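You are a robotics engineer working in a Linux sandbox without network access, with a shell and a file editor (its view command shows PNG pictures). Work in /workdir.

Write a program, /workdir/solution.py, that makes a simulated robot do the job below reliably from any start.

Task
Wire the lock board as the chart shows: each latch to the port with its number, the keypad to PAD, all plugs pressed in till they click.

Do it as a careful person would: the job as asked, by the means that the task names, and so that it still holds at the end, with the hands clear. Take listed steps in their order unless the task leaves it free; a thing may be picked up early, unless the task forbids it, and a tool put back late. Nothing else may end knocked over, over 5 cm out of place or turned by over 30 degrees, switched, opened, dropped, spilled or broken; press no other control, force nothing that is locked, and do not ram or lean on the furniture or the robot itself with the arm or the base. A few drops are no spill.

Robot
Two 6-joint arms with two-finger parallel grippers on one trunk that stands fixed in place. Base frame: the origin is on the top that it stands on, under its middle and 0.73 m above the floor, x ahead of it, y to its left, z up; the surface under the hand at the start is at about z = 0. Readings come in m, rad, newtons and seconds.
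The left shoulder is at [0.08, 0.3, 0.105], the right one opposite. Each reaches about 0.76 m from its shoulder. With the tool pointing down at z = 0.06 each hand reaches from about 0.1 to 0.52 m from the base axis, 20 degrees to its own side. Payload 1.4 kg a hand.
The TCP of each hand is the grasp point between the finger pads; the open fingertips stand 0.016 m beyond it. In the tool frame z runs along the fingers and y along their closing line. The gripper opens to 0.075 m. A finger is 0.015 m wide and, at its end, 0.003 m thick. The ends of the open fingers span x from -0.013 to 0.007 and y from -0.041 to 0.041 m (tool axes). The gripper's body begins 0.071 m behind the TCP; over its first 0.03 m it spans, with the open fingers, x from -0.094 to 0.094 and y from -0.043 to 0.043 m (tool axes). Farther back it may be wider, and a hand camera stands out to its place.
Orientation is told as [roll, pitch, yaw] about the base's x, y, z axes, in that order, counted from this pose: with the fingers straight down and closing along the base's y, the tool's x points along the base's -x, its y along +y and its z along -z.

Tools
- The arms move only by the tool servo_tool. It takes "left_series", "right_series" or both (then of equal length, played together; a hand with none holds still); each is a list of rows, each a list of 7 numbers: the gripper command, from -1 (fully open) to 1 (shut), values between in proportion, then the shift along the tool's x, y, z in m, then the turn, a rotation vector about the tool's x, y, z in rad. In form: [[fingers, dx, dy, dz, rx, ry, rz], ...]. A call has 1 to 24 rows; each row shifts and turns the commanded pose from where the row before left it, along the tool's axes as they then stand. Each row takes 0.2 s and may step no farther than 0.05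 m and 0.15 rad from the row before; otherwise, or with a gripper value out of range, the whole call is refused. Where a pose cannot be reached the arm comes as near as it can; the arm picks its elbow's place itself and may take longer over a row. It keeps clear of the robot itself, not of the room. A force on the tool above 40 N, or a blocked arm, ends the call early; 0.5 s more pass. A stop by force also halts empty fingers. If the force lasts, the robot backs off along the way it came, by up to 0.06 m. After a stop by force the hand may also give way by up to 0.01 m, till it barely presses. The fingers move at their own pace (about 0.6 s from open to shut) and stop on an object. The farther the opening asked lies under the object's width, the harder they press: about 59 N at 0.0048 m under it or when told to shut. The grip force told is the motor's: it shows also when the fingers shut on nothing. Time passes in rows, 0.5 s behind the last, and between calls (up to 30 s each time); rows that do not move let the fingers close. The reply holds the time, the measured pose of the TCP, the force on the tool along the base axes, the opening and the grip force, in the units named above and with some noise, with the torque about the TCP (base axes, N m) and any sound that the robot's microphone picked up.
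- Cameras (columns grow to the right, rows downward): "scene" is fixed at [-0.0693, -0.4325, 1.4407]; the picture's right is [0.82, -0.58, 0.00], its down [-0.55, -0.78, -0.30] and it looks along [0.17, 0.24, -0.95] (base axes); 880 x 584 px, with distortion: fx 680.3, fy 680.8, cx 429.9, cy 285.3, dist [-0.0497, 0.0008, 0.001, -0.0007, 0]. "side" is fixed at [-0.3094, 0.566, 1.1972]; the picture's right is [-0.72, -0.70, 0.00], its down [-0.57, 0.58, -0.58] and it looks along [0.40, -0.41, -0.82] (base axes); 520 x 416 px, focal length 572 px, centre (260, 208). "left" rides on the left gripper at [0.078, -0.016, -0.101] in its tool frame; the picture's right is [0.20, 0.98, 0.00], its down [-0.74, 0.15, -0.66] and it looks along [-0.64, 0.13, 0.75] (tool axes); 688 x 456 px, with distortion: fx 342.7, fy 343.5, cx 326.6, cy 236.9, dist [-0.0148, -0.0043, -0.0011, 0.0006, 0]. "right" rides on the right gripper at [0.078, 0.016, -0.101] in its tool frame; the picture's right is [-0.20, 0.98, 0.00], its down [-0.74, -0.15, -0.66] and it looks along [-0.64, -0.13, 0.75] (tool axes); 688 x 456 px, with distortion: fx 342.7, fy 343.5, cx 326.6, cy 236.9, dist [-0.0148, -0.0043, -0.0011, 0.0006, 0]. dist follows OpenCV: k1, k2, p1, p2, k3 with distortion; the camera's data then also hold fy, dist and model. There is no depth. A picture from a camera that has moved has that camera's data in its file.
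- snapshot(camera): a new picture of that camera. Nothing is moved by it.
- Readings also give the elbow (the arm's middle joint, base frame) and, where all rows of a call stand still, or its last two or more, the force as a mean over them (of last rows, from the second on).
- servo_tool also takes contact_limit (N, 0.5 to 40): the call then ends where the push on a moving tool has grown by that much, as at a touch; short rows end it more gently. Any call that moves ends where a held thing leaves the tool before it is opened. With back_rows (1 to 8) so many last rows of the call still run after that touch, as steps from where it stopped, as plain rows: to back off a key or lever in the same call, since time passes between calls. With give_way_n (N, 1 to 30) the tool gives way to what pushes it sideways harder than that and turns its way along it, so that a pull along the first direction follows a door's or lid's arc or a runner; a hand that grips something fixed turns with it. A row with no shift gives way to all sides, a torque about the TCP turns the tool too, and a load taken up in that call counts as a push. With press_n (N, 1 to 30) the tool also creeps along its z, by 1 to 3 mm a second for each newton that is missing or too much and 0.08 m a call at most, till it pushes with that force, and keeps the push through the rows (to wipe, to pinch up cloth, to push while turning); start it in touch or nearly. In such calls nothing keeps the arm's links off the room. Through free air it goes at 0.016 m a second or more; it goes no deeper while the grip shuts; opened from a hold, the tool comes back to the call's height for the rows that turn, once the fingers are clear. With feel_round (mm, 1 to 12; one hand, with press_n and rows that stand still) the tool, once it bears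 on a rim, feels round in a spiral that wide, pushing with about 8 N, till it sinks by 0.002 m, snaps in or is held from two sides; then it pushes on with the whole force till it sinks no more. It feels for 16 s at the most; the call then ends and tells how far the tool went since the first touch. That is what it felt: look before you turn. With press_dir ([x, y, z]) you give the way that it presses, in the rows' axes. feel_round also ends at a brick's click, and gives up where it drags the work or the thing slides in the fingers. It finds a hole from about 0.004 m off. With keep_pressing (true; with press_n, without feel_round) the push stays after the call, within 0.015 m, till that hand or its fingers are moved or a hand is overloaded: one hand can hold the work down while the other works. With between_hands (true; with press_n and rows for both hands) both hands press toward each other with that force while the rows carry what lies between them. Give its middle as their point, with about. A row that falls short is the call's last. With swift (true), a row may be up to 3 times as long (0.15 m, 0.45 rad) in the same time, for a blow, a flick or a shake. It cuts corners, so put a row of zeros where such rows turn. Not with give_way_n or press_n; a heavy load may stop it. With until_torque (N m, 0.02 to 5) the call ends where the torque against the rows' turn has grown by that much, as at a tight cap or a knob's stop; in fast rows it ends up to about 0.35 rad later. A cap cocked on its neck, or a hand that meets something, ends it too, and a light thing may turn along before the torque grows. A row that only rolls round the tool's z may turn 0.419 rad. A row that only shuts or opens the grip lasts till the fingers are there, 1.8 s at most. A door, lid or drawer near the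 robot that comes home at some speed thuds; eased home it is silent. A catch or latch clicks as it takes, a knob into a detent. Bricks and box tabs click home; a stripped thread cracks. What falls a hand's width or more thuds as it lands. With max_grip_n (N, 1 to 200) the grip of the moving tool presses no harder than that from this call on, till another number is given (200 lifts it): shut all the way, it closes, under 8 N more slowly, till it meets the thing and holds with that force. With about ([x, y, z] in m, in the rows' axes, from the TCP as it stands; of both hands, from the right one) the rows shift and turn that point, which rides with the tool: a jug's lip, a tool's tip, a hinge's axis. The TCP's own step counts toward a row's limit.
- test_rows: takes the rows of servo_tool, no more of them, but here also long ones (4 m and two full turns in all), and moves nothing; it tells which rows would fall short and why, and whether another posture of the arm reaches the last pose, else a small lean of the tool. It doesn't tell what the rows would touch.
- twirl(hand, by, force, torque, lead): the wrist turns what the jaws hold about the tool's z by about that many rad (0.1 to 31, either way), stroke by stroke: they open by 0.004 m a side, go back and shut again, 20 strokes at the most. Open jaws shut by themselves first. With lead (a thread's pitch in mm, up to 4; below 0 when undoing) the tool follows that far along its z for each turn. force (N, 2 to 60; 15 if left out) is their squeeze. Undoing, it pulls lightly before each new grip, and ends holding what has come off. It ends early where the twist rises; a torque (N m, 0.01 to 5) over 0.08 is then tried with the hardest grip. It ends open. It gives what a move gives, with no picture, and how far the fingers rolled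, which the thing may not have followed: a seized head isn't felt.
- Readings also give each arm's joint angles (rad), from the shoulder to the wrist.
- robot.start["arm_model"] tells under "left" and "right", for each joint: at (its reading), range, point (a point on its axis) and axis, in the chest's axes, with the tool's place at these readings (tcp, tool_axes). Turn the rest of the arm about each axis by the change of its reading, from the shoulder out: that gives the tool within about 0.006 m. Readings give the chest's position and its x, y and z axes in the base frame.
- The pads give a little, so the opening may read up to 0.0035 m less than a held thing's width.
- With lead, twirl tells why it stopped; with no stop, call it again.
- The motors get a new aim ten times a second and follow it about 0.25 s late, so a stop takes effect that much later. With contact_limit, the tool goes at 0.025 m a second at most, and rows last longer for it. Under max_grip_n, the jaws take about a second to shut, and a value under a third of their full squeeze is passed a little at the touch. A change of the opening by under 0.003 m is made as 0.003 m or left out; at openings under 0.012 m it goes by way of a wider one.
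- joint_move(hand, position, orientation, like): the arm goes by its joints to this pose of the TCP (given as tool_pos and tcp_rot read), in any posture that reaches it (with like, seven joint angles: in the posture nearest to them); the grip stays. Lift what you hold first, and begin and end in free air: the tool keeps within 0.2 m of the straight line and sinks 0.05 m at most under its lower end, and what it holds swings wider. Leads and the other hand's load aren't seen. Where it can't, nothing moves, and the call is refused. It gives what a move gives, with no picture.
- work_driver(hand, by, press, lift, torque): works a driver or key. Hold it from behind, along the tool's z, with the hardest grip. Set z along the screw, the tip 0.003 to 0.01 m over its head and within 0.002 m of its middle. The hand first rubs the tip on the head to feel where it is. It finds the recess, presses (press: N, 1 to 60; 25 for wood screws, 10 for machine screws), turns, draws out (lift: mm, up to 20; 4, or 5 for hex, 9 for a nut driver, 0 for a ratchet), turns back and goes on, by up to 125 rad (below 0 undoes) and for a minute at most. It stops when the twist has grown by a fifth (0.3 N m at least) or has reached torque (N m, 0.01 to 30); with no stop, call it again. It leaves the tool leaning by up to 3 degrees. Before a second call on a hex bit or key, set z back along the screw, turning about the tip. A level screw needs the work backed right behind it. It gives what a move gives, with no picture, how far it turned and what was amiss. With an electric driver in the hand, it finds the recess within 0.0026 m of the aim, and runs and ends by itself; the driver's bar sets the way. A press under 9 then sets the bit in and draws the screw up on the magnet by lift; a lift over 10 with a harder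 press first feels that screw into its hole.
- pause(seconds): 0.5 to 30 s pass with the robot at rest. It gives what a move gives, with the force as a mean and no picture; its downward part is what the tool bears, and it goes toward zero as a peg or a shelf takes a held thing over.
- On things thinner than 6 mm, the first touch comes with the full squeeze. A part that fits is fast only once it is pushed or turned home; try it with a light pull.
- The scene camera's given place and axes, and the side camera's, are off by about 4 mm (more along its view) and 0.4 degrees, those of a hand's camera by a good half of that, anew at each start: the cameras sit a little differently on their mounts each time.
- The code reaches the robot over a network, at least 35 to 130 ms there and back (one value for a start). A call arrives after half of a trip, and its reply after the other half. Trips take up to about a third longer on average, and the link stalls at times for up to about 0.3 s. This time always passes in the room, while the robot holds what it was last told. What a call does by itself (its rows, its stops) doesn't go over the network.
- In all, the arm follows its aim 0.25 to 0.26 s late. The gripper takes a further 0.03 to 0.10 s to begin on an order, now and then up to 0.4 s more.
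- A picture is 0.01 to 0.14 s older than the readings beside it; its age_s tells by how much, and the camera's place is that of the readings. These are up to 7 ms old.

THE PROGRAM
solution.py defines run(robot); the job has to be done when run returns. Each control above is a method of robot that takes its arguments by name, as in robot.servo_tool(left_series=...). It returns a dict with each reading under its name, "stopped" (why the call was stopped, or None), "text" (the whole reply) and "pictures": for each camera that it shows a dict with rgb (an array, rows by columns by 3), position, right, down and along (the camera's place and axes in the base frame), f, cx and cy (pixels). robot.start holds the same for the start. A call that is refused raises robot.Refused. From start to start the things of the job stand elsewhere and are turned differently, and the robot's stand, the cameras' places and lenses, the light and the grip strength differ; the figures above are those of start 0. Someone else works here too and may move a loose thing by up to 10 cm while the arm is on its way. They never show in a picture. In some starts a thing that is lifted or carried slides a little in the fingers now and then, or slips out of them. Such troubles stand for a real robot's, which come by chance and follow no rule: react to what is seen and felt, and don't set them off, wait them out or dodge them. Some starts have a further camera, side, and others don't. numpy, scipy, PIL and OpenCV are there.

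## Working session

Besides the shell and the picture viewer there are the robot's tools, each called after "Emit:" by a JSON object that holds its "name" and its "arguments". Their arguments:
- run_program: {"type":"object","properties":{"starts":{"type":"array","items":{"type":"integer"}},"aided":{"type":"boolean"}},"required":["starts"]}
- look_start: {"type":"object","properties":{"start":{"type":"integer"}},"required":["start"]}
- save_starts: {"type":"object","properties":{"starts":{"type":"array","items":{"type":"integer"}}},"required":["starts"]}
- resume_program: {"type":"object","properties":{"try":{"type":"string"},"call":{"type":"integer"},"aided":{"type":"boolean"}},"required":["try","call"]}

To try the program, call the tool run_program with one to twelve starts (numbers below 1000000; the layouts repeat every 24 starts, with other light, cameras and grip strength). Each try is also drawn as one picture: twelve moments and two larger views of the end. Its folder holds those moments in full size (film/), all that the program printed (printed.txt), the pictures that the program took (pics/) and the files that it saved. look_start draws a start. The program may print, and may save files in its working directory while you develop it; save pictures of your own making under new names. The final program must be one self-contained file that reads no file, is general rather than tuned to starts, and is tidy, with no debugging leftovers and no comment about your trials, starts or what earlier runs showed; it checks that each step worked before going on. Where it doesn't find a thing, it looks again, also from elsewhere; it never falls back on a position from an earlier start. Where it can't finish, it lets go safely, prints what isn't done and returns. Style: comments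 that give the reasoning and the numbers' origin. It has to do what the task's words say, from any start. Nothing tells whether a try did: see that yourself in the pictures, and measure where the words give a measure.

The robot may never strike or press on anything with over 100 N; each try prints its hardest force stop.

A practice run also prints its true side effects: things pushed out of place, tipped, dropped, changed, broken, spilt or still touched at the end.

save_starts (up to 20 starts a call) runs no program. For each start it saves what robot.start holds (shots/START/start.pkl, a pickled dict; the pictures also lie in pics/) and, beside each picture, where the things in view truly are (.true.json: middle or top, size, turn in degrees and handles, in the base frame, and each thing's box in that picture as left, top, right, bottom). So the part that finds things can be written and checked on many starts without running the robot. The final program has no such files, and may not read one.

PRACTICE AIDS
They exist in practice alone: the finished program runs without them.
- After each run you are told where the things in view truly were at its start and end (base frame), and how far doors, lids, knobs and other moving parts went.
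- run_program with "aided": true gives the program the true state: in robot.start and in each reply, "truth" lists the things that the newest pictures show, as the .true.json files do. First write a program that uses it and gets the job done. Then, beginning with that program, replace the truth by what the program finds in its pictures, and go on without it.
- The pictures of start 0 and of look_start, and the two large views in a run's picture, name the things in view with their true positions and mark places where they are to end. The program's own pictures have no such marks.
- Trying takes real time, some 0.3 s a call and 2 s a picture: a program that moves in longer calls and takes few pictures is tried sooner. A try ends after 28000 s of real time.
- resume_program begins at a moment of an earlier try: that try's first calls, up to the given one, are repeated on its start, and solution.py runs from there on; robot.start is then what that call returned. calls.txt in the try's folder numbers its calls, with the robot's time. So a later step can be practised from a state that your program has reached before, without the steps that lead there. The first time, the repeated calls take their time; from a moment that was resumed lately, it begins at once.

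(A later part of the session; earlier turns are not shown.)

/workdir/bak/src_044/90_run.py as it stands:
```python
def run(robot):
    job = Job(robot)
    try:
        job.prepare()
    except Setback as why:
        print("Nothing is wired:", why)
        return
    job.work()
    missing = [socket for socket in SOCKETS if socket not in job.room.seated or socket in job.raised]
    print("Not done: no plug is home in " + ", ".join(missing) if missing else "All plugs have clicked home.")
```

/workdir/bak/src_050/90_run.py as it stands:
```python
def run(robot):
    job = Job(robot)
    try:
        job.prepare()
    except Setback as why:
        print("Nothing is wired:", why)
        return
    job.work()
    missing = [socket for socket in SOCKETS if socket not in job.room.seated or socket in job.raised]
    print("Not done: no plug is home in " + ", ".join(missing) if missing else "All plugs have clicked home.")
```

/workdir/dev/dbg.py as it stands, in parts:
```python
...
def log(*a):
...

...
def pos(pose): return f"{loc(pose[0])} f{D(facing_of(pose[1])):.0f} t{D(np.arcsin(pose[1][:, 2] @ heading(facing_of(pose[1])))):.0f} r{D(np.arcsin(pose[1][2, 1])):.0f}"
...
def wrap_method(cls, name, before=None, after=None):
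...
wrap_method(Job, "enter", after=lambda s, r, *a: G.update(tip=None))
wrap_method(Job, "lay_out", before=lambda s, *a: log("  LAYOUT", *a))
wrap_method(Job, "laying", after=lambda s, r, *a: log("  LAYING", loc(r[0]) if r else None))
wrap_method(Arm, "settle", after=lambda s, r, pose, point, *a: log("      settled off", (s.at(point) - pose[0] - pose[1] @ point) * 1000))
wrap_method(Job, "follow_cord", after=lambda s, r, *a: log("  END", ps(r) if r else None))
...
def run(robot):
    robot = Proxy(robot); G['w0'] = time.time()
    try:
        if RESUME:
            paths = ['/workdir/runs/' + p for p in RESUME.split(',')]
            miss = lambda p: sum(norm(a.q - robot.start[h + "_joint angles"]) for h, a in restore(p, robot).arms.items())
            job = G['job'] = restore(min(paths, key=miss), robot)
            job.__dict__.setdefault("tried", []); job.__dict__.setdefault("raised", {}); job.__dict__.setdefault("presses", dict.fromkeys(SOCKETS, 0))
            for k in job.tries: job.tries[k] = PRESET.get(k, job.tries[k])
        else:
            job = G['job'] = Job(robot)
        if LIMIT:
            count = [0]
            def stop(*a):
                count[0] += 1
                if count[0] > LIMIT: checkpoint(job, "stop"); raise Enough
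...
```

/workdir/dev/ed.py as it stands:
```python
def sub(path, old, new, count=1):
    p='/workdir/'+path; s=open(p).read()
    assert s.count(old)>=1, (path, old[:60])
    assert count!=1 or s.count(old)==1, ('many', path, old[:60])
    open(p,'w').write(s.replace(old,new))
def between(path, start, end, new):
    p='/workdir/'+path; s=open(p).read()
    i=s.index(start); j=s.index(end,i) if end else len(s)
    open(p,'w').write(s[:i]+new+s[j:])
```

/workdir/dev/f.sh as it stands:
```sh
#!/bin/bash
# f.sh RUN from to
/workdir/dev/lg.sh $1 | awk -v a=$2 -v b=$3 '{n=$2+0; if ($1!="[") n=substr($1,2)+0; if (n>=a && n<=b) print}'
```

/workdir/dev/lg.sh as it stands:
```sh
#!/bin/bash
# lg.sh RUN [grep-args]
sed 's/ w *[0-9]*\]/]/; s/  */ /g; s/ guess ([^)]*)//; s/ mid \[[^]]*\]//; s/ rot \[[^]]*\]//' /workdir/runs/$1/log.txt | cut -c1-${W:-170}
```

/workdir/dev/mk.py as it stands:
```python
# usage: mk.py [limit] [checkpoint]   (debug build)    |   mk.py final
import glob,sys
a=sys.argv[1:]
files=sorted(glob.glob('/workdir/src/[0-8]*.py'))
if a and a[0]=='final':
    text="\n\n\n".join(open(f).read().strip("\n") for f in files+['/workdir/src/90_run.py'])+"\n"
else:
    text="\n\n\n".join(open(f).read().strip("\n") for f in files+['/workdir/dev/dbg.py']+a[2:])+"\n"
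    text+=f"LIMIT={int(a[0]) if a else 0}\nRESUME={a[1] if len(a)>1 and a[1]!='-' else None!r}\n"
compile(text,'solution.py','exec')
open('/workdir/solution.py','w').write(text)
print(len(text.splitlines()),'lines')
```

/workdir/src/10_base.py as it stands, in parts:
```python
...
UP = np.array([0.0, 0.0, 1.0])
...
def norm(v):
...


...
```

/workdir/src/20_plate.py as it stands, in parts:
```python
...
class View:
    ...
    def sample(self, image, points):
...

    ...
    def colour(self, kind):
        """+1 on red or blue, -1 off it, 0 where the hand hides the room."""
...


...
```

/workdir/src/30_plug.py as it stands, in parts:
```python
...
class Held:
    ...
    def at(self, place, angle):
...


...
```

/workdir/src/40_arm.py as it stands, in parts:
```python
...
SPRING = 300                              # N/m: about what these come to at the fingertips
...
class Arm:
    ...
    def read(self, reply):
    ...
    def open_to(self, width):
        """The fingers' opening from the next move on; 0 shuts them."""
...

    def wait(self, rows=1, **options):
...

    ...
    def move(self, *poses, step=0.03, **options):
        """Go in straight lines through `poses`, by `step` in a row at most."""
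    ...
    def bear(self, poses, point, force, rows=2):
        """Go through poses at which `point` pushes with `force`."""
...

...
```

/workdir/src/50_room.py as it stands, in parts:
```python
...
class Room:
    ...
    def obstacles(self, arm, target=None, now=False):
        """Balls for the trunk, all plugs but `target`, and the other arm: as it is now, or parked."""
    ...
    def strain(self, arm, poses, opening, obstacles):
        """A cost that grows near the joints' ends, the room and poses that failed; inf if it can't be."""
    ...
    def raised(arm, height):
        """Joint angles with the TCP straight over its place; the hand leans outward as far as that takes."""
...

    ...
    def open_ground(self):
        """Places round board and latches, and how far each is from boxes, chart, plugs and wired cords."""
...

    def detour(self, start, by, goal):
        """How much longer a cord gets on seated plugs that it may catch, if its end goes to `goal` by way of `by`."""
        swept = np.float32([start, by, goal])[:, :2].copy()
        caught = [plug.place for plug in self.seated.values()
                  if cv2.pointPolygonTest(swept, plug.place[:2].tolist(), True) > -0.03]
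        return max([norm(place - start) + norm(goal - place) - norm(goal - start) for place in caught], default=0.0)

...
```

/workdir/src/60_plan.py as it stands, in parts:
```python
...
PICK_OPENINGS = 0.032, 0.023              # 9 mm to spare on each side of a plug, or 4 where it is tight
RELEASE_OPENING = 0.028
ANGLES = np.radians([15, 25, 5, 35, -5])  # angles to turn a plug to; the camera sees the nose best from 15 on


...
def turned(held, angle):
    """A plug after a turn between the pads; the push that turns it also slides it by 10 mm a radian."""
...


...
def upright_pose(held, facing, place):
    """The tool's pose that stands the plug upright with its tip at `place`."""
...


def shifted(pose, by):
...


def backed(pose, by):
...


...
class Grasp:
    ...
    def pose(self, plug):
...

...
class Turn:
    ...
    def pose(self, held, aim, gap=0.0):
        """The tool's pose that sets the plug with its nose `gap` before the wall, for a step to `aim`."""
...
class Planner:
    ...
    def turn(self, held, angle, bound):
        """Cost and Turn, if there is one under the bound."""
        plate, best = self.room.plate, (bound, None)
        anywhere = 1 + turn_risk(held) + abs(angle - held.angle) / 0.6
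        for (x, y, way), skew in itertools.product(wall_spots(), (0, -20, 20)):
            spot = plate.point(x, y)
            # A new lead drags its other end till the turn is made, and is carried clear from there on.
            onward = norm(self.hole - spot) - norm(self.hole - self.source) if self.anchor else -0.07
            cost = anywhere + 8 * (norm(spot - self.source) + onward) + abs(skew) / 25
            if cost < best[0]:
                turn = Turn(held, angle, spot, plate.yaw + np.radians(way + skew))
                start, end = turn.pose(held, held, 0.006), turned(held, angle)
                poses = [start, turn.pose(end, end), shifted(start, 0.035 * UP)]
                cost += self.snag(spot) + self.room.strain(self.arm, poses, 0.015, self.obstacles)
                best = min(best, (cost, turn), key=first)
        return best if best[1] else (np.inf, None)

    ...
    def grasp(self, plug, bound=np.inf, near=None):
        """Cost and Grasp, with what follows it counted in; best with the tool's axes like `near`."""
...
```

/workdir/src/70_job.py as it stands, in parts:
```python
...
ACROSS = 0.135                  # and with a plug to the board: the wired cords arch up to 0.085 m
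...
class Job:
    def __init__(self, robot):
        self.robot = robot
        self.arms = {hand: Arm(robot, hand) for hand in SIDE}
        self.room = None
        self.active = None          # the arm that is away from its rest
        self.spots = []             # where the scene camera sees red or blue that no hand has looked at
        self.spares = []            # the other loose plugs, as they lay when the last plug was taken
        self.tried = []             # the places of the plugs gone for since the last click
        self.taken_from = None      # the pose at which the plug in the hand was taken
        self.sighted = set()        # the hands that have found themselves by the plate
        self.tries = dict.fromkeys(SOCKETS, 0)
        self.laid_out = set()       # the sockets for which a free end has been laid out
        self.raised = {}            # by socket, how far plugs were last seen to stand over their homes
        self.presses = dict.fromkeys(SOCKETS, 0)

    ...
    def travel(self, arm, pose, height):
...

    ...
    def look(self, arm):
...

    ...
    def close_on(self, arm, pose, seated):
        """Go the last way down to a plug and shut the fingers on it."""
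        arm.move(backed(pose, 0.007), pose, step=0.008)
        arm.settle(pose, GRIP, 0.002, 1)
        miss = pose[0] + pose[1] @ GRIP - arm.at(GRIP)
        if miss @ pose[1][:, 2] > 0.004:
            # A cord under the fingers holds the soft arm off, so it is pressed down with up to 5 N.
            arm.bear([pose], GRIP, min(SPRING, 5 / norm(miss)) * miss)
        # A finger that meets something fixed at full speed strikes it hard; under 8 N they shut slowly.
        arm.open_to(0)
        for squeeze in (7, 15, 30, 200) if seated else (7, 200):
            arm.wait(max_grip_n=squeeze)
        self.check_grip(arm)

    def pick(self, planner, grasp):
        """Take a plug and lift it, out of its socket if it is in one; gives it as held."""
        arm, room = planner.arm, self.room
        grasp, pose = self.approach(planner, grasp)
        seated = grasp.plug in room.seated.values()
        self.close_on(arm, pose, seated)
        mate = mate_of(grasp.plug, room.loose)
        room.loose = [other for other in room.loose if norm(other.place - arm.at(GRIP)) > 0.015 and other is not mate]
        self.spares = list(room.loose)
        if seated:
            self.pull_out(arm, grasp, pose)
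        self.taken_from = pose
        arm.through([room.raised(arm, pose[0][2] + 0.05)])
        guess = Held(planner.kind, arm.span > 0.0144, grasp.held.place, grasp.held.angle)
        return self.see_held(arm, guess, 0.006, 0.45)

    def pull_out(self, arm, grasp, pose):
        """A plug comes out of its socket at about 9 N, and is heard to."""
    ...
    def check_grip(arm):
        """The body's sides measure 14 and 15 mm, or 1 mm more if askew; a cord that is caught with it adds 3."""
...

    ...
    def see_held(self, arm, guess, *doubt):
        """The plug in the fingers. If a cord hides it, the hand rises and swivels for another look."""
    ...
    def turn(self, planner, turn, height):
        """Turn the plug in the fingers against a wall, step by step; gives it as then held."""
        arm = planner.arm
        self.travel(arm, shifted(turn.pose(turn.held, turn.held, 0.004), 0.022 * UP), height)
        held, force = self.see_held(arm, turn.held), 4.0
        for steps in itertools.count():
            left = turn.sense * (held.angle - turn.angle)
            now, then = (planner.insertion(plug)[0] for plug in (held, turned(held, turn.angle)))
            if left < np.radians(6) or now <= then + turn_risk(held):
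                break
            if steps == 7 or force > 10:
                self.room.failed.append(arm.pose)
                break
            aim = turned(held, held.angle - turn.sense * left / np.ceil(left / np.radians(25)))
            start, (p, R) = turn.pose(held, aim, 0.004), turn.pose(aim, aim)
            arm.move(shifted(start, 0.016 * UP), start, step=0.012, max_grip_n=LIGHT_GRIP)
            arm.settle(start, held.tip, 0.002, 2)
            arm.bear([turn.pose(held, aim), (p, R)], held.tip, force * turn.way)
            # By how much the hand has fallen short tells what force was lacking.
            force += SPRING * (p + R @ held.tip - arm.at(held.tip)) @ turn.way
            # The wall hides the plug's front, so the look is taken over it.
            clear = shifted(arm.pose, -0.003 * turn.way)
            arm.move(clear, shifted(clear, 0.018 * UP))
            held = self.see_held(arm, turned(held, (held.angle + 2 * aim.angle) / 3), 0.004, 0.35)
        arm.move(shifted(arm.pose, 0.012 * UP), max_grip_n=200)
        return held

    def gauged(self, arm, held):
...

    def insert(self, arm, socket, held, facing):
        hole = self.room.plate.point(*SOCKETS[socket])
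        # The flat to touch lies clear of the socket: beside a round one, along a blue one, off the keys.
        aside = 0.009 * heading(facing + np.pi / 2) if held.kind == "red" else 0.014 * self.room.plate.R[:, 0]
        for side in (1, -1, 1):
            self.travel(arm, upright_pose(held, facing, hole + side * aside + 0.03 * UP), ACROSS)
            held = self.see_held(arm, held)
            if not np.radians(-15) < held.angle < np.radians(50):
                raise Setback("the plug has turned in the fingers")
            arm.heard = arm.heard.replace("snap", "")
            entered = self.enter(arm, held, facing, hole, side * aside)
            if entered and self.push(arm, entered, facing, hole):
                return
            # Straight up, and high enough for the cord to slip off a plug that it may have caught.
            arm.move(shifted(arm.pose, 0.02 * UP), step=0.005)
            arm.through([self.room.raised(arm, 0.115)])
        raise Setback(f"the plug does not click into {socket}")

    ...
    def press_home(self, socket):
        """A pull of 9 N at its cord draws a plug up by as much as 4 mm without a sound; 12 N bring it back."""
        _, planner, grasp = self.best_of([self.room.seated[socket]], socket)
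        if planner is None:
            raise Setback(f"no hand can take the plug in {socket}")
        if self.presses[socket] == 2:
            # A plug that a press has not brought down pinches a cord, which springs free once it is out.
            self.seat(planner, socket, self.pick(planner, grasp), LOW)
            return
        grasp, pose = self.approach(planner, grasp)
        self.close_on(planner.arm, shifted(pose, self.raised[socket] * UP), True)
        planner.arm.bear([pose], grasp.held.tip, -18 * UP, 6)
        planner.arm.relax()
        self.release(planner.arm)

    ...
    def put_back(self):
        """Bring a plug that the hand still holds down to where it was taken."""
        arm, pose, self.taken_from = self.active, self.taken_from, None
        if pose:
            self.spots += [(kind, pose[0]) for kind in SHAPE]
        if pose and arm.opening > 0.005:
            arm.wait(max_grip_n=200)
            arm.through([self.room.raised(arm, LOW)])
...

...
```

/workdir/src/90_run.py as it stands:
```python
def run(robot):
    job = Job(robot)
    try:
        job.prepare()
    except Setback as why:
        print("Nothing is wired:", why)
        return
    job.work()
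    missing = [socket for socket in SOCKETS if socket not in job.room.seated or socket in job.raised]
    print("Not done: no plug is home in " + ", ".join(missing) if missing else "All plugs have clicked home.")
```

```bash
cd /workdir/dev; cat > e.py <<'EOF'
from ed import *
# 1. turning
sub('src/60_plan.py', '''RELEASE_OPENING = 0.028
''', '''RELEASE_OPENING = 0.028
RUN_UP = 0.008                            # how far before a wall the nose goes down; arm and look miss by up to 6 mm
''')
sub('src/60_plan.py', 'turn.pose(held, held, 0.006), turned', 'turn.pose(held, held, RUN_UP), turned')
sub('src/70_job.py', '''turn.pose(turn.held, turn.held, 0.004), 0.022 * UP), height)
        held, force = self.see_held(arm, turn.held), 4.0
''', '''turn.pose(turn.held, turn.held, RUN_UP), 0.022 * UP), height)
        held, force, gap = self.see_held(arm, turn.held), 4.0, RUN_UP
''')
sub('src/70_job.py', 'turn.pose(held, aim, 0.004), turn.pose(aim, aim)', 'turn.pose(held, aim, gap), turn.pose(aim, aim)')
sub('src/70_job.py', '''            force += SPRING * (p + R @ held.tip - arm.at(held.tip)) @ turn.way
''', '''            force = max(force + SPRING * (p + R @ held.tip - arm.at(held.tip)) @ turn.way, 2.5)
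''')
sub('src/70_job.py', '''            held = self.see_held(arm, turned(held, (held.angle + 2 * aim.angle) / 3), 0.004, 0.35)
''', '''            held = self.see_held(arm, turned(held, (held.angle + 2 * aim.angle) / 3), 0.004, 0.35)
            if turn.sense * (held.angle - turn.angle) > left + np.radians(10):
                gap = RUN_UP + 0.004            # it has turned backward, so it came down on top of the wall
''')
# 2. closing on a seated plug
sub('src/70_job.py', '''        # A finger that meets something fixed at full speed strikes it hard; under 8 N they shut slowly.
        arm.open_to(0)
        for squeeze in (7, 15, 30, 200) if seated else (7, 200):
            arm.wait(max_grip_n=squeeze)
        self.check_grip(arm)
''', '''        # A finger that meets something fixed at full speed strikes it hard; under 8 N they shut slowly.
        # A seated plug can't slide between the pads, so the squeeze grows only while both bear on it.
        arm.open_to(0)
        for squeeze in (7, 15, 30, 45, 200) if seated else (7, 200):
            arm.wait(max_grip_n=squeeze)
            if squeeze >= 30:
                self.check_grip(arm)
''')
# 3. where to put a pulled plug down
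sub('src/70_job.py', '''        if seated:
            self.pull_out(arm, grasp, pose)
        self.taken_from = pose
''', '''        if seated:
            self.pull_out(arm, grasp, pose)
        self.way_out = room.on_open_ground(arm, pose, planner.anchor or grasp.plug) if seated else pose
''')
s=open('/workdir/src/70_job.py').read()
s=s.replace("self.taken_from = None      # the pose at which the plug in the hand was taken","self.way_out = None         # the pose at which to put the plug in the hand down, should a step fail").replace("self.taken_from","self.way_out")
s=s.replace('"""Bring a plug that the hand still holds down to where it was taken."""','"""Bring a plug that the hand still holds down to the bench."""')
open('/workdir/src/70_job.py','w').write(s)
sub('src/50_room.py', '''    def detour(self, start, by, goal):''', '''    def on_open_ground(self, arm, pose, plug):
        """The tool's pose moved down to open ground that it can reach, as near to `plug` as may be."""
        (places, clear), obstacles = self.open_ground(), self.obstacles(arm)
        options = [(place + 0.004 * UP, pose[1]) for place in places[clear > min(0.035, 0.7 * clear.max())]]
        return min(options, key=lambda option: 30 * norm(option[0] - plug.place)
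                   + self.strain(arm, [backed(option, 0.02), backed(option, 0.055)], RELEASE_OPENING, obstacles))

    def detour(self, start, by, goal):''')
# 4. sweeping
sub('src/70_job.py', '''    def insert(self, arm, socket, held, facing):''', '''    def sweep(self, arm, held, facing, hole):
        """If a red cord lies across the socket, shove it off with the held plug's nose."""
        view = self.look(arm)
        disc = np.array([[x, y, 2] for x in range(-9, 10) for y in range(-9, 10) if np.hypot(x, y) <= 9]) / 1000
        cord = disc[view.sample(view.colour("red"), (hole + disc)[None])[0] > 0] * [1, 1, 0]
        # A 3 mm cord covers a fifth of that disc if it crosses its middle, and a tenth near its rim.
        if len(cord) > len(disc) / 10:
            along = np.linalg.svd(cord - cord.mean(0))[2][0]
            across = np.cross(UP, along) * np.copysign(1, np.cross(UP, along) @ cord.mean(0))
            # The nose keeps 8 mm beside the socket's middle, so as not to drop into it.
            start = upright_pose(held, facing, hole + 0.008 * along - 0.009 * across)
            arm.move(shifted(start, 0.012 * UP), start, step=0.008)
            arm.bear([start, shifted(start, 0.027 * across)], held.tip, 1.5 * across - 3 * UP, 4)
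            arm.move(shifted(arm.pose, 0.02 * UP))

    def insert(self, arm, socket, held, facing):''')
sub('src/70_job.py', '''        for side in (1, -1, 1):
            self.travel(arm, upright_pose(held, facing, hole + side * aside + 0.03 * UP), ACROSS)
''', '''        for attempt, side in enumerate((1, -1, 1)):
            self.travel(arm, upright_pose(held, facing, hole + side * aside + 0.03 * UP), ACROSS)
''')
sub('src/70_job.py', '''            arm.heard = arm.heard.replace("snap", "")
''', '''            if attempt or self.presses[socket]:
                self.sweep(arm, held, facing, hole)
            arm.heard = arm.heard.replace("snap", "")
''')
sub('dev/dbg.py', '''wrap_method(Job, "lay_out", before=lambda s, *a: log("  LAYOUT", *a))''', '''wrap_method(Job, "lay_out", before=lambda s, *a: log("  LAYOUT", *a))
wrap_method(Job, "sweep", before=lambda s, *a: log("  SWEEP?"), after=lambda s, r, *a: log("  swept"))
wrap_method(Room, "on_open_ground", after=lambda s, r, *a: log("    way out", pos(r)))''')
sub('dev/dbg.py', '''job.__dict__.setdefault("tried", []);''', '''job.__dict__.setdefault("way_out", job.__dict__.get("taken_from")); job.__dict__.setdefault("tried", []);''')
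EOF
python3 e.py; cd ..; grep -n "way_out" src/*; grep -n "def enter" -A3 src/70_job.py | head; python3 dev/mk.py 0 050_start2039/cp0734.pkl; python3 dev/lint.py; W=150 dev/f.sh 050_start2039 751 830 | grep -v "  v[0-9]\|rise" | head -60
```

```text
src/70_job.py:31:        self.way_out = None         # the pose at which to put the plug in the hand down, should a step fail
src/70_job.py:334:        self.way_out = room.on_open_ground(arm, pose, planner.anchor or grasp.plug) if seated else pose
src/70_job.py:505:        self.way_out = None
src/70_job.py:583:        self.room.seated[socket], self.room.failed, self.tried, self.way_out = seated, [], [], None
src/70_job.py:640:        arm, pose, self.way_out = self.active, self.way_out, None
419:    def enter(self, arm, held, facing, hole, aside):
420-        """Stand the plug beside the socket, then on it, each time corrected by the last miss.
421-
422-        Gives the plug as held once its tip has sunk into the socket's mouth, else None.
2473 lines
[ 751 1291.4] land [-41.6 24.6 17.6] F [-1.9 1.1 9.2]
[ 752 1291.4] v202 left [-46. 28.4 43.7] f150 t-20 r-1 marks 9 d[-0. 0.9 0.2] TIP [-41.6 25.5 17.9]
[ 753 1294.5] land [-40.5 30.7 18.3] F [2. 0.8 8.1]
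[ 754 1294.5] v203 left [-44.8 33.4 44. ] f150 t-19 r1 marks 8 d[ 0.2 0.5 -0.3] TIP [-40.4 31.3 18.1]
[ 755 1297.5] land [-42.5 28.6 15.7] F [0.1 0.5 5.8]
[ 756 1297.5] v204 left [-46.9 30.6 41.5] f150 t-19 r0 marks 9 d[-0.2 -0.3 -0.1] TIP [-42.6 28.4 15.6]
[ 757 1299.6] bear [ -0. -0. -18.] aim [-42. 28. 9.] got [-44.4 30.3 6.5] F [-2.8 -1.9 19.7]
[ 758 1301.3] bear [ -0. -0. -26.] aim [-42. 28. 9.] got [-46.5 29.5 6.3] F [ 0. 0.1 25.7]
[ 763 1305.7] v205 left [-41.5 39.2 73.8] f150 t-19 r0 marks 6 d[-0.1 -1.2 0.5] 
[ 763 1305.7] held (x-3.4 y-0.1 z5.7 a17 n) q0.68 span 14.0 tip [-36.7 36.4 47.5] 
[ 764 1308.9] land [-37. 37.8 17. ] F [ 2.5 1.7 10.6]
[ 765 1308.9] v206 left [-40.5 41.7 44.2] f150 t-17 r0 marks 6 d[0.6 1.7 0.7] TIP [-36.4 39.4 17.7]
[ 765 1308.9] held (x-3.6 y-0.0 z5.9 a20 n) q0.45 span 14.0 tip [-37. 39.9 17.6] 
[ 765 1308.9] GAUGED (x-3.3 y-0.1 z5.4 a17 n) tip [-36.6 39.5 18. ]
[ 766 1312.0] land [-42.3 27.8 15.9] F [1.3 0.5 6.9]
[ 767 1312.0] v207 left [-46.2 30.5 41.6] f150 t-18 r-0 marks 9 d[ 0.3 0.1 -0.5] TIP [-41.9 27.9 15.4]
[ 768 1314.1] bear [ -0. -0. -18.] aim [-42. 28. 9.] got [-43. 29.3 8.4] F [-4.2 -0.1 20.8]
[ 769 1315.9] bear [ -0. -0. -26.] aim [-42. 28. 9.] got [-45.9 29.7 4.8] F [-0.2 -0.2 23.7]
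[ 774 1320.4] v208 left [-50.5 23.3 73.7] f150 t-17 r0 marks 8 d[-0.1 0. 0.2] 
[ 774 1320.4] held (x-3.3 y-0.1 z5.6 a17 n) q0.69 span 13.9 tip [-46.2 20.7 47.3] 
[ 775 1323.6] land [-46.8 21.2 17.1] F [0.3 0.4 9.4]
[ 776 1323.6] v209 left [-50.2 24. 44. ] f150 t-17 r0 marks 8 d[0.7 0.5 0.5] TIP [-46.1 21.7 17.6]
[ 776 1323.6] held (x-3.1 y-0.1 z5.4 a16 n) q0.66 span 13.9 tip [-45.8 21.5 17.8] 
[ 776 1323.6] GAUGED (x-3.0 y-0.2 z5.1 a16 n) tip [-46. 21.6 18. ]
[ 777 1326.8] land [-41.7 27.9 15.6] F [0.2 0.7 7.3]
[ 778 1326.8] v210 left [-45.3 30.1 42. ] f150 t-16 r-0 marks 7 d[ 0. -0.1 0.3] TIP [-41.6 27.8 15.9]
[ 779 1328.8] bear [ -0. -0. -18.] aim [-42. 28. 9.] got [-43. 28.8 8.9] F [-3. -0.6 21.1]
[ 780 1330.6] bear [ -0. -0. -26.] aim [-42. 28. 9.] got [-46.2 29.2 4.6] F [-1.5 0.6 25.5]
[ 783 1333.9] RECOVER <run_path>.Setback: the plug does not click into port 3
[ 790 1340.8] === CONNECT red port 3 latch 3
[ 792 1342.6] v211 left [-65.8 214.9 153.7] f180 t-15 r-0 marks 7 d[0. 0.2 0.6] 
[ 792 1342.6] plugs (0.0s) 
[ 794 1346.4] v212 left [-23.6 172.6 151.9] f90 t30 r-1 marks 6 d[-0.2 -0.6 -0.2] 
[ 794 1346.4] plugs (0.2s) 
[ 794 1346.4] trace last [-24.7 160.5 87.6] zmax 110
[ 796 1348.8] v213 left [-55.9 180.4 142.4] f90 t0 r0 marks 5 d[ 0.2 -1.2 0.3] 
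[ 796 1348.8] plugs (0.5s) r[-81.6 41.7 29.1] hd-6 tl89 y0.8 q0.80; r[46.5 22.5 31. ] hd-63 tl105 y0.6 q0.48
[ 796 1348.8] trace [-81.6 41.7 29.1] 0.84; last [-63.6 46.7 18.8] zmax 92
[ 796 1348.8] END r[-81.6 41.7 29.1] hd-6 tl89 y0.8 q0.80
[ 796 1348.8] best of 1: 13.8 r[-81.6 41.7 29.1] hd-6 tl89 y0.8 q0.80 left [-90.8 46.5 33. ] f154 t-49 r-6
[ 798 1355.8] v214 left [-124.4 70.1 68.1] f154 t-49 r-6 marks 3 d[ 0.2 -0.3 0.5] 
[ 798 1355.8] plugs (0.0s) 
[ 798 1355.8] track r[-85.3 43.9 29.2] hd-4 tl88 y0.8 q0.54 
[ 798 1355.8] grasp 13.1 [-94.8 48.2 33.4] f157 t-48 r-3 (x-3.8 y0.0 z10.5 a-45) 0.032
[ 800 1357.6] v215 left [-107.4 54.6 41.3] f157 t-47 r-3 marks 0 d[0. 0. 0.] 
[ 800 1357.6] plugs (0.0s) 
[ 800 1357.6] RECOVER <run_path>.Setback: the plug is no longer where it was
[ 803 1361.2] === CONNECT red port 3 latch 3
[ 805 1363.0] v216 left [-67.2 214.2 155.5] f-180 t-15 r-0 marks 7 d[ 0.2 -0.6 0.3] 
[ 805 1363.0] plugs (0.0s) 
[ 807 1367.1] v217 left [-23.1 172.5 151.9] f90 t30 r-1 marks 6 d[-0. -0.2 -0.1] 
[ 807 1367.1] plugs (0.1s) 
[ 807 1367.1] trace last [-25.9 165.9 109.4] zmax 114
[ 809 1369.3] v218 left [-58.2 181.2 141.8] f90 t0 r0 marks 5 d[ 0.1 -1.4 0.5] 
[ 809 1369.3] plugs (0.3s) r[-80.8 47.8 35.4] hd-47 tl54 y0.4 q0.86
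[ 809 1369.3] trace [-80.8 47.8 35.4] 0.92; last [-68.7 49.8 19. ] zmax 92
[ 809 1369.3] END r[-80.8 47.8 35.4] hd-47 tl54 y0.4 q0.86
[ 809 1369.3] best of 1: 6.6 r[-80.8 47.8 35.4] hd-47 tl54 y0.4 q0.86 left [-85.7 50.4 43.2] f-65 t35 r-23
[ 812 1380.4] v219 left [-115.2 73.1 82. ] f-65 t35 r-22 marks 6 d[-0. -0.1 -0.2] 
[ 812 1380.4] plugs (0.1s) r[-80.9 42. 26.6] hd-1 tl89 y0.6 q0.82
```

```bash
cd /workdir; python3 dev/mk.py 0 050_start2039/cp0728.pkl
```

```text
2473 lines
```

Emit:
{"name": "resume_program", "arguments": {"try": "050_start2039", "call": 728, "aided": true}}

```text
start 2039: the program ran to its end; ended at 1396 s after 108 calls; force stops 1, the hardest at 40 N; side effects: none; picture: runs/051_start2039/film.png
truly, at the start (base frame, m): red lead middle [0.107, 0.555, 0.003]; red plug middle [0.117, 0.459, 0.007], turned 20.0 degrees; red plug middle [0.162, 0.475, 0.007], turned 20.0 degrees; red lead middle [0.144, -0.057, 0.003]; red plug middle [0.127, 0.039, 0.007], turned -156.0 degrees; red plug middle [0.084, 0.019, 0.007], turned -156.0 degrees; red lead middle [0.269, 0.628, 0.003]; red plug middle [0.252, 0.533, 0.007], turned 4.0 degrees; red plug middle [0.3, 0.536, 0.007], turned 4.0 degrees; red lead middle [0.302, -0.143, 0.003]; red plug middle [0.327, -0.05, 0.007], turned 179.0 degrees; red plug middle [0.279, -0.049, 0.007], turned 179.0 degrees; red lead middle [0.446, 0.654, 0.003]; red plug middle [0.447, 0.557, 0.007], turned 14.0 degrees; red plug middle [0.493, 0.569, 0.007], turned 14.0 degrees; red lead middle [0.419, -0.136, 0.003]
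truly, at the end (base frame, m): red lead middle [0.34, 0.371, 0.056]; red plug middle [0.366, 0.283, 0.031], turned -30.0 degrees; red plug middle [0.39, 0.405, 0.031], turned -45.0 degrees; red lead middle [0.36, 0.148, 0.051]; red plug middle [0.31, 0.105, 0.032], turned -179.0 degrees; red plug middle [0.365, 0.227, 0.032], turned 45.0 degrees; red lead middle [0.362, 0.312, 0.037]; red plug middle [0.408, 0.227, 0.031], turned -75.0 degrees; red plug middle [0.31, 0.405, 0.032], turned 90.0 degrees; red lead middle [0.421, 0.174, 0.044]; red plug middle [0.47, 0.105, 0.031], turned -165.0 degrees; red plug middle [0.407, 0.283, 0.032], turned -60.0 degrees; red lead middle [0.442, 0.333, 0.044]; red plug middle [0.47, 0.404, 0.032], turned -66.0 degrees; red plug middle [0.45, 0.283, 0.031], turned 121.0 degrees; red lead middle [0.455, 0.163, 0.049]
seated 14 t 1395.5 wall 189
```

```bash
cd /workdir; W=150 dev/lg.sh 051_start2039 | grep -v "  v[0-9]\|rise\| v[0-9]* left" | head -90
```

```text
[ 728 0.0] === CONNECT inspect
[ 734 1269.2] RAISED {'latch 5': np.float64(1.2), 'port 3': np.float64(1.9), 'port 1': np.float64(2.2)}
[ 734 1269.2] === CONNECT press latch 5
[ 734 1269.2] best of 1: 1.4 r[-98. 150. 31.] hd0 tl0 y0.0 q1.00 left [-101.7 150. 39.9] f180 t-15 r0
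[ 736 1271.6] track r[-98. 150. 31.] hd0 tl0 y0.0 q1.00 TRUE[-92. 149.1 29. ] hd0 tl1
[ 736 1271.6] grasp 1.2 [-101.7 150. 39.9] f180 t-15 r0 (x-1.3 y0.0 z9.5 a15) 0.032
[ 738 1273.6] track r[-98. 150. 31.] hd0 tl0 y0.0 q1.00 TRUE[-92. 149.1 29. ] hd0 tl1
[ 739 1275.1] settled off [-1.7 0.4 1.6]
[ 745 1282.2] bear [ -0. -0. -18.] aim [-98. 150. 9.] got [-100.9 150.2 8.1] F [-0.7 0.5 16.2]
[ 749 1286.7] === CONNECT press port 3
[ 749 1286.7] best of 1: 5.4 r[-42. 28. 31.] hd0 tl0 y0.0 q1.00 left [-45.2 29.8 39.9] f150 t-15 r0
[ 751 1288.9] track r[-42. 28. 31.] hd0 tl0 y0.0 q1.00 TRUE[-37. 27.1 32. ] hd-118 tl4
[ 751 1288.9] grasp 1.3 [-45.2 29.8 39.9] f150 t-15 r0 (x-1.3 y0.0 z9.5 a15) 0.032
[ 753 1290.6] track r[-42. 28. 31.] hd0 tl0 y0.0 q1.00 TRUE[-37. 27.1 32. ] hd-118 tl4
[ 754 1292.1] settled off [-1.5 0.5 -0.7]
[ 760 1300.1] !! servo_tool heard pop stopped None
[ 760 1300.1] bear [ 0. 0. 10.] aim [-42. 28. 21.] got [-26. 29. 39.3] F [-0.2 0.2 -3.2]
[ 760 1300.1] way out [-20. 250. 6.] f150 t-15 r0
[ 762 1301.2] held (x-4.4 y-0.2 z6.2 a14 n) q0.70 span 13.9 tip [-26.4 26.8 60.4] TRUE[-23. 26.1 82. ] hd-120 tl7
[ 762 1301.2] cp source [-42. 28. 31.]
[ 762 1301.2] INSERT port 3 (x-4.4 y-0.2 z6.2 a14 n) facing 150
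[ 764 1302.8] held (x-4.6 y-0.1 z6.5 a14 n) q0.59 span 13.9 tip [-45.9 23.7 45.8] TRUE[-41. 23.1 67.9] hd-119 tl1
[ 764 1302.8] held (x-4.8 y0.0 z6.7 a16 n) q0.61 span 13.9 tip [-46. 23.9 45.6] TRUE[-41. 23.1 67.9] hd-119 tl1
[ 764 1302.8] SWEEP?
[ 767 1307.4] bear [ 1.2 0.9 -3. ] aim [-23. 33.1 18. ] got [-32.6 30. 16.3] F [-5.1 -1.8 3.4]
[ 768 1308.2] swept
[ 769 1311.0] land [-47.3 21.5 16.2] F [ 1.2 1.1 10.4]
[ 770 1311.0] held (x-4.6 y-0.1 z6.3 a14 n) q0.78 span 13.9 tip [-46.7 22.4 17.1] TRUE[-42. 22.1 38.9] hd-120 tl2
[ 770 1311.0] GAUGED (x-4.1 y-0.2 z5.2 a14 n) tip [-47.3 22.6 18. ]
[ 771 1314.2] land [-42.4 27.8 15.9] F [1.3 0.7 5.9]
[ 773 1316.3] !! servo_tool heard snap stopped None
[ 773 1316.3] bear [ -0. -0. -18.] aim [-42. 28. 9.] got [-42.9 30.1 7.2] F [-0.9 -0.8 21.8]
[ 777 1320.8] === CONNECT press port 1
[ 777 1320.8] best of 1: 1.5 r[42. 28. 31.] hd0 tl0 y0.0 q1.00 left [38.4 27. 39.9] f-165 t-15 r0
[ 779 1323.5] track r[42. 28. 31.] hd0 tl0 y0.0 q1.00 TRUE[49. 26.1 30.9] hd-257 tl5
[ 779 1323.5] grasp 1.4 [38.4 27. 39.9] f-165 t-15 r0 (x-1.3 y0.0 z9.5 a15) 0.032
[ 781 1325.3] track r[42. 28. 31.] hd0 tl0 y0.0 q1.00 TRUE[50. 26.1 30.9] hd-257 tl6
[ 783 1327.5] settled off [-1.3 -0.3 1.7]
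[ 789 1334.4] bear [ -0. -0. -18.] aim [42. 28. 9.] got [41. 28.7 6.5] F [ 0.5 -0.1 17.4]
[ 793 1339.0] === CONNECT inspect
[ 801 1350.2] RAISED {'port 1': np.float64(1.4)}
[ 801 1350.2] === CONNECT press port 1
[ 801 1350.2] best of 1: 5.5 r[42. 28. 31.] hd0 tl0 y0.0 q1.00 left [38.4 27. 39.9] f-165 t-15 r0
[ 803 1352.7] track r[42. 28. 31.] hd0 tl0 y0.0 q1.00 TRUE[49. 27.2 29.8] hd-255 tl4
[ 803 1352.7] grasp 1.4 [38.4 27. 39.9] f-165 t-15 r0 (x-1.3 y0.0 z9.5 a15) 0.032
[ 805 1354.6] track r[42. 28. 31.] hd0 tl0 y0.0 q1.00 TRUE[49. 27.2 29.8] hd-255 tl4
[ 807 1356.9] settled off [0.7 0.3 0.8]
[ 813 1365.6] !! servo_tool heard pop stopped None
[ 813 1365.6] bear [ 0. 0. 10.] aim [42. 28. 21.] got [60.8 28.5 48.8] F [-0.1 0.3 -1.9]
[ 813 1365.6] way out [ 60. 250. 6.] f-165 t-15 r0
[ 815 1366.7] held (x-2.1 y-0.1 z10.3 a19 n) q0.73 span 13.9 tip [58.2 28. 56.8] TRUE[63. 27.2 77.8] hd-255 tl2
[ 815 1366.7] cp source [42. 28. 31.]
[ 815 1366.7] INSERT port 1 (x-2.1 y-0.1 z10.3 a19 n) facing 120
[ 817 1370.5] held (x-1.9 y-0.1 z9.9 a22 n) q0.77 span 13.9 tip [33. 26.1 48.4] TRUE[39. 25.1 69.8] hd31 tl2
[ 817 1370.5] SWEEP?
[ 818 1370.5] swept
[ 819 1374.0] land [36.6 26.2 16.6] F [ 0.8 -0.1 7. ]
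[ 820 1374.0] held (x-2.1 y-0.2 z9.8 a20 n) q0.59 span 14.0 tip [37.1 25.1 18. ] TRUE[42. 25.2 38.8] hd31 tl1
[ 820 1374.0] GAUGED (x-2.1 y-0.2 z9.8 a20 n) tip [37.2 25.1 18. ]
[ 821 1377.2] land [42.3 27.5 16.2] F [ 2. -1.2 5.4]
[ 823 1379.3] !! servo_tool heard snap stopped None
[ 823 1379.3] bear [ -0. -0. -18.] aim [42. 28. 9.] got [41.2 27.9 5.9] F [ 0.7 1. 20.6]
[ 827 1383.8] === CONNECT inspect
[ 835 1393.2] RAISED {}
[ 836 1395.5] END seated ['keypad', 'PAD', 'latch 2', 'port 2', 'latch 4', 'port 4', 'latch 6', 'port 6', 'latch 5', 'port 5', 'latch 3', 'latch 1', '
```

```bash
cd /workdir/dev; cat > e.py <<'EOF'
from ed import *
sub('src/70_job.py', '''        if self.presses[socket] == 2:
            # A plug that a press has not brought down pinches a cord, which springs free once it is out.
''', '''        if self.presses[socket] > 1 and self.raised[socket] > 0.0016:
            # A plug that a press has not brought down stands on a cord, which holds it up by 2 mm or more.
''')
EOF
python3 e.py; cd ..; python3 dev/mk.py 0 -; python3 dev/lint.py
```

```text
2473 lines
```

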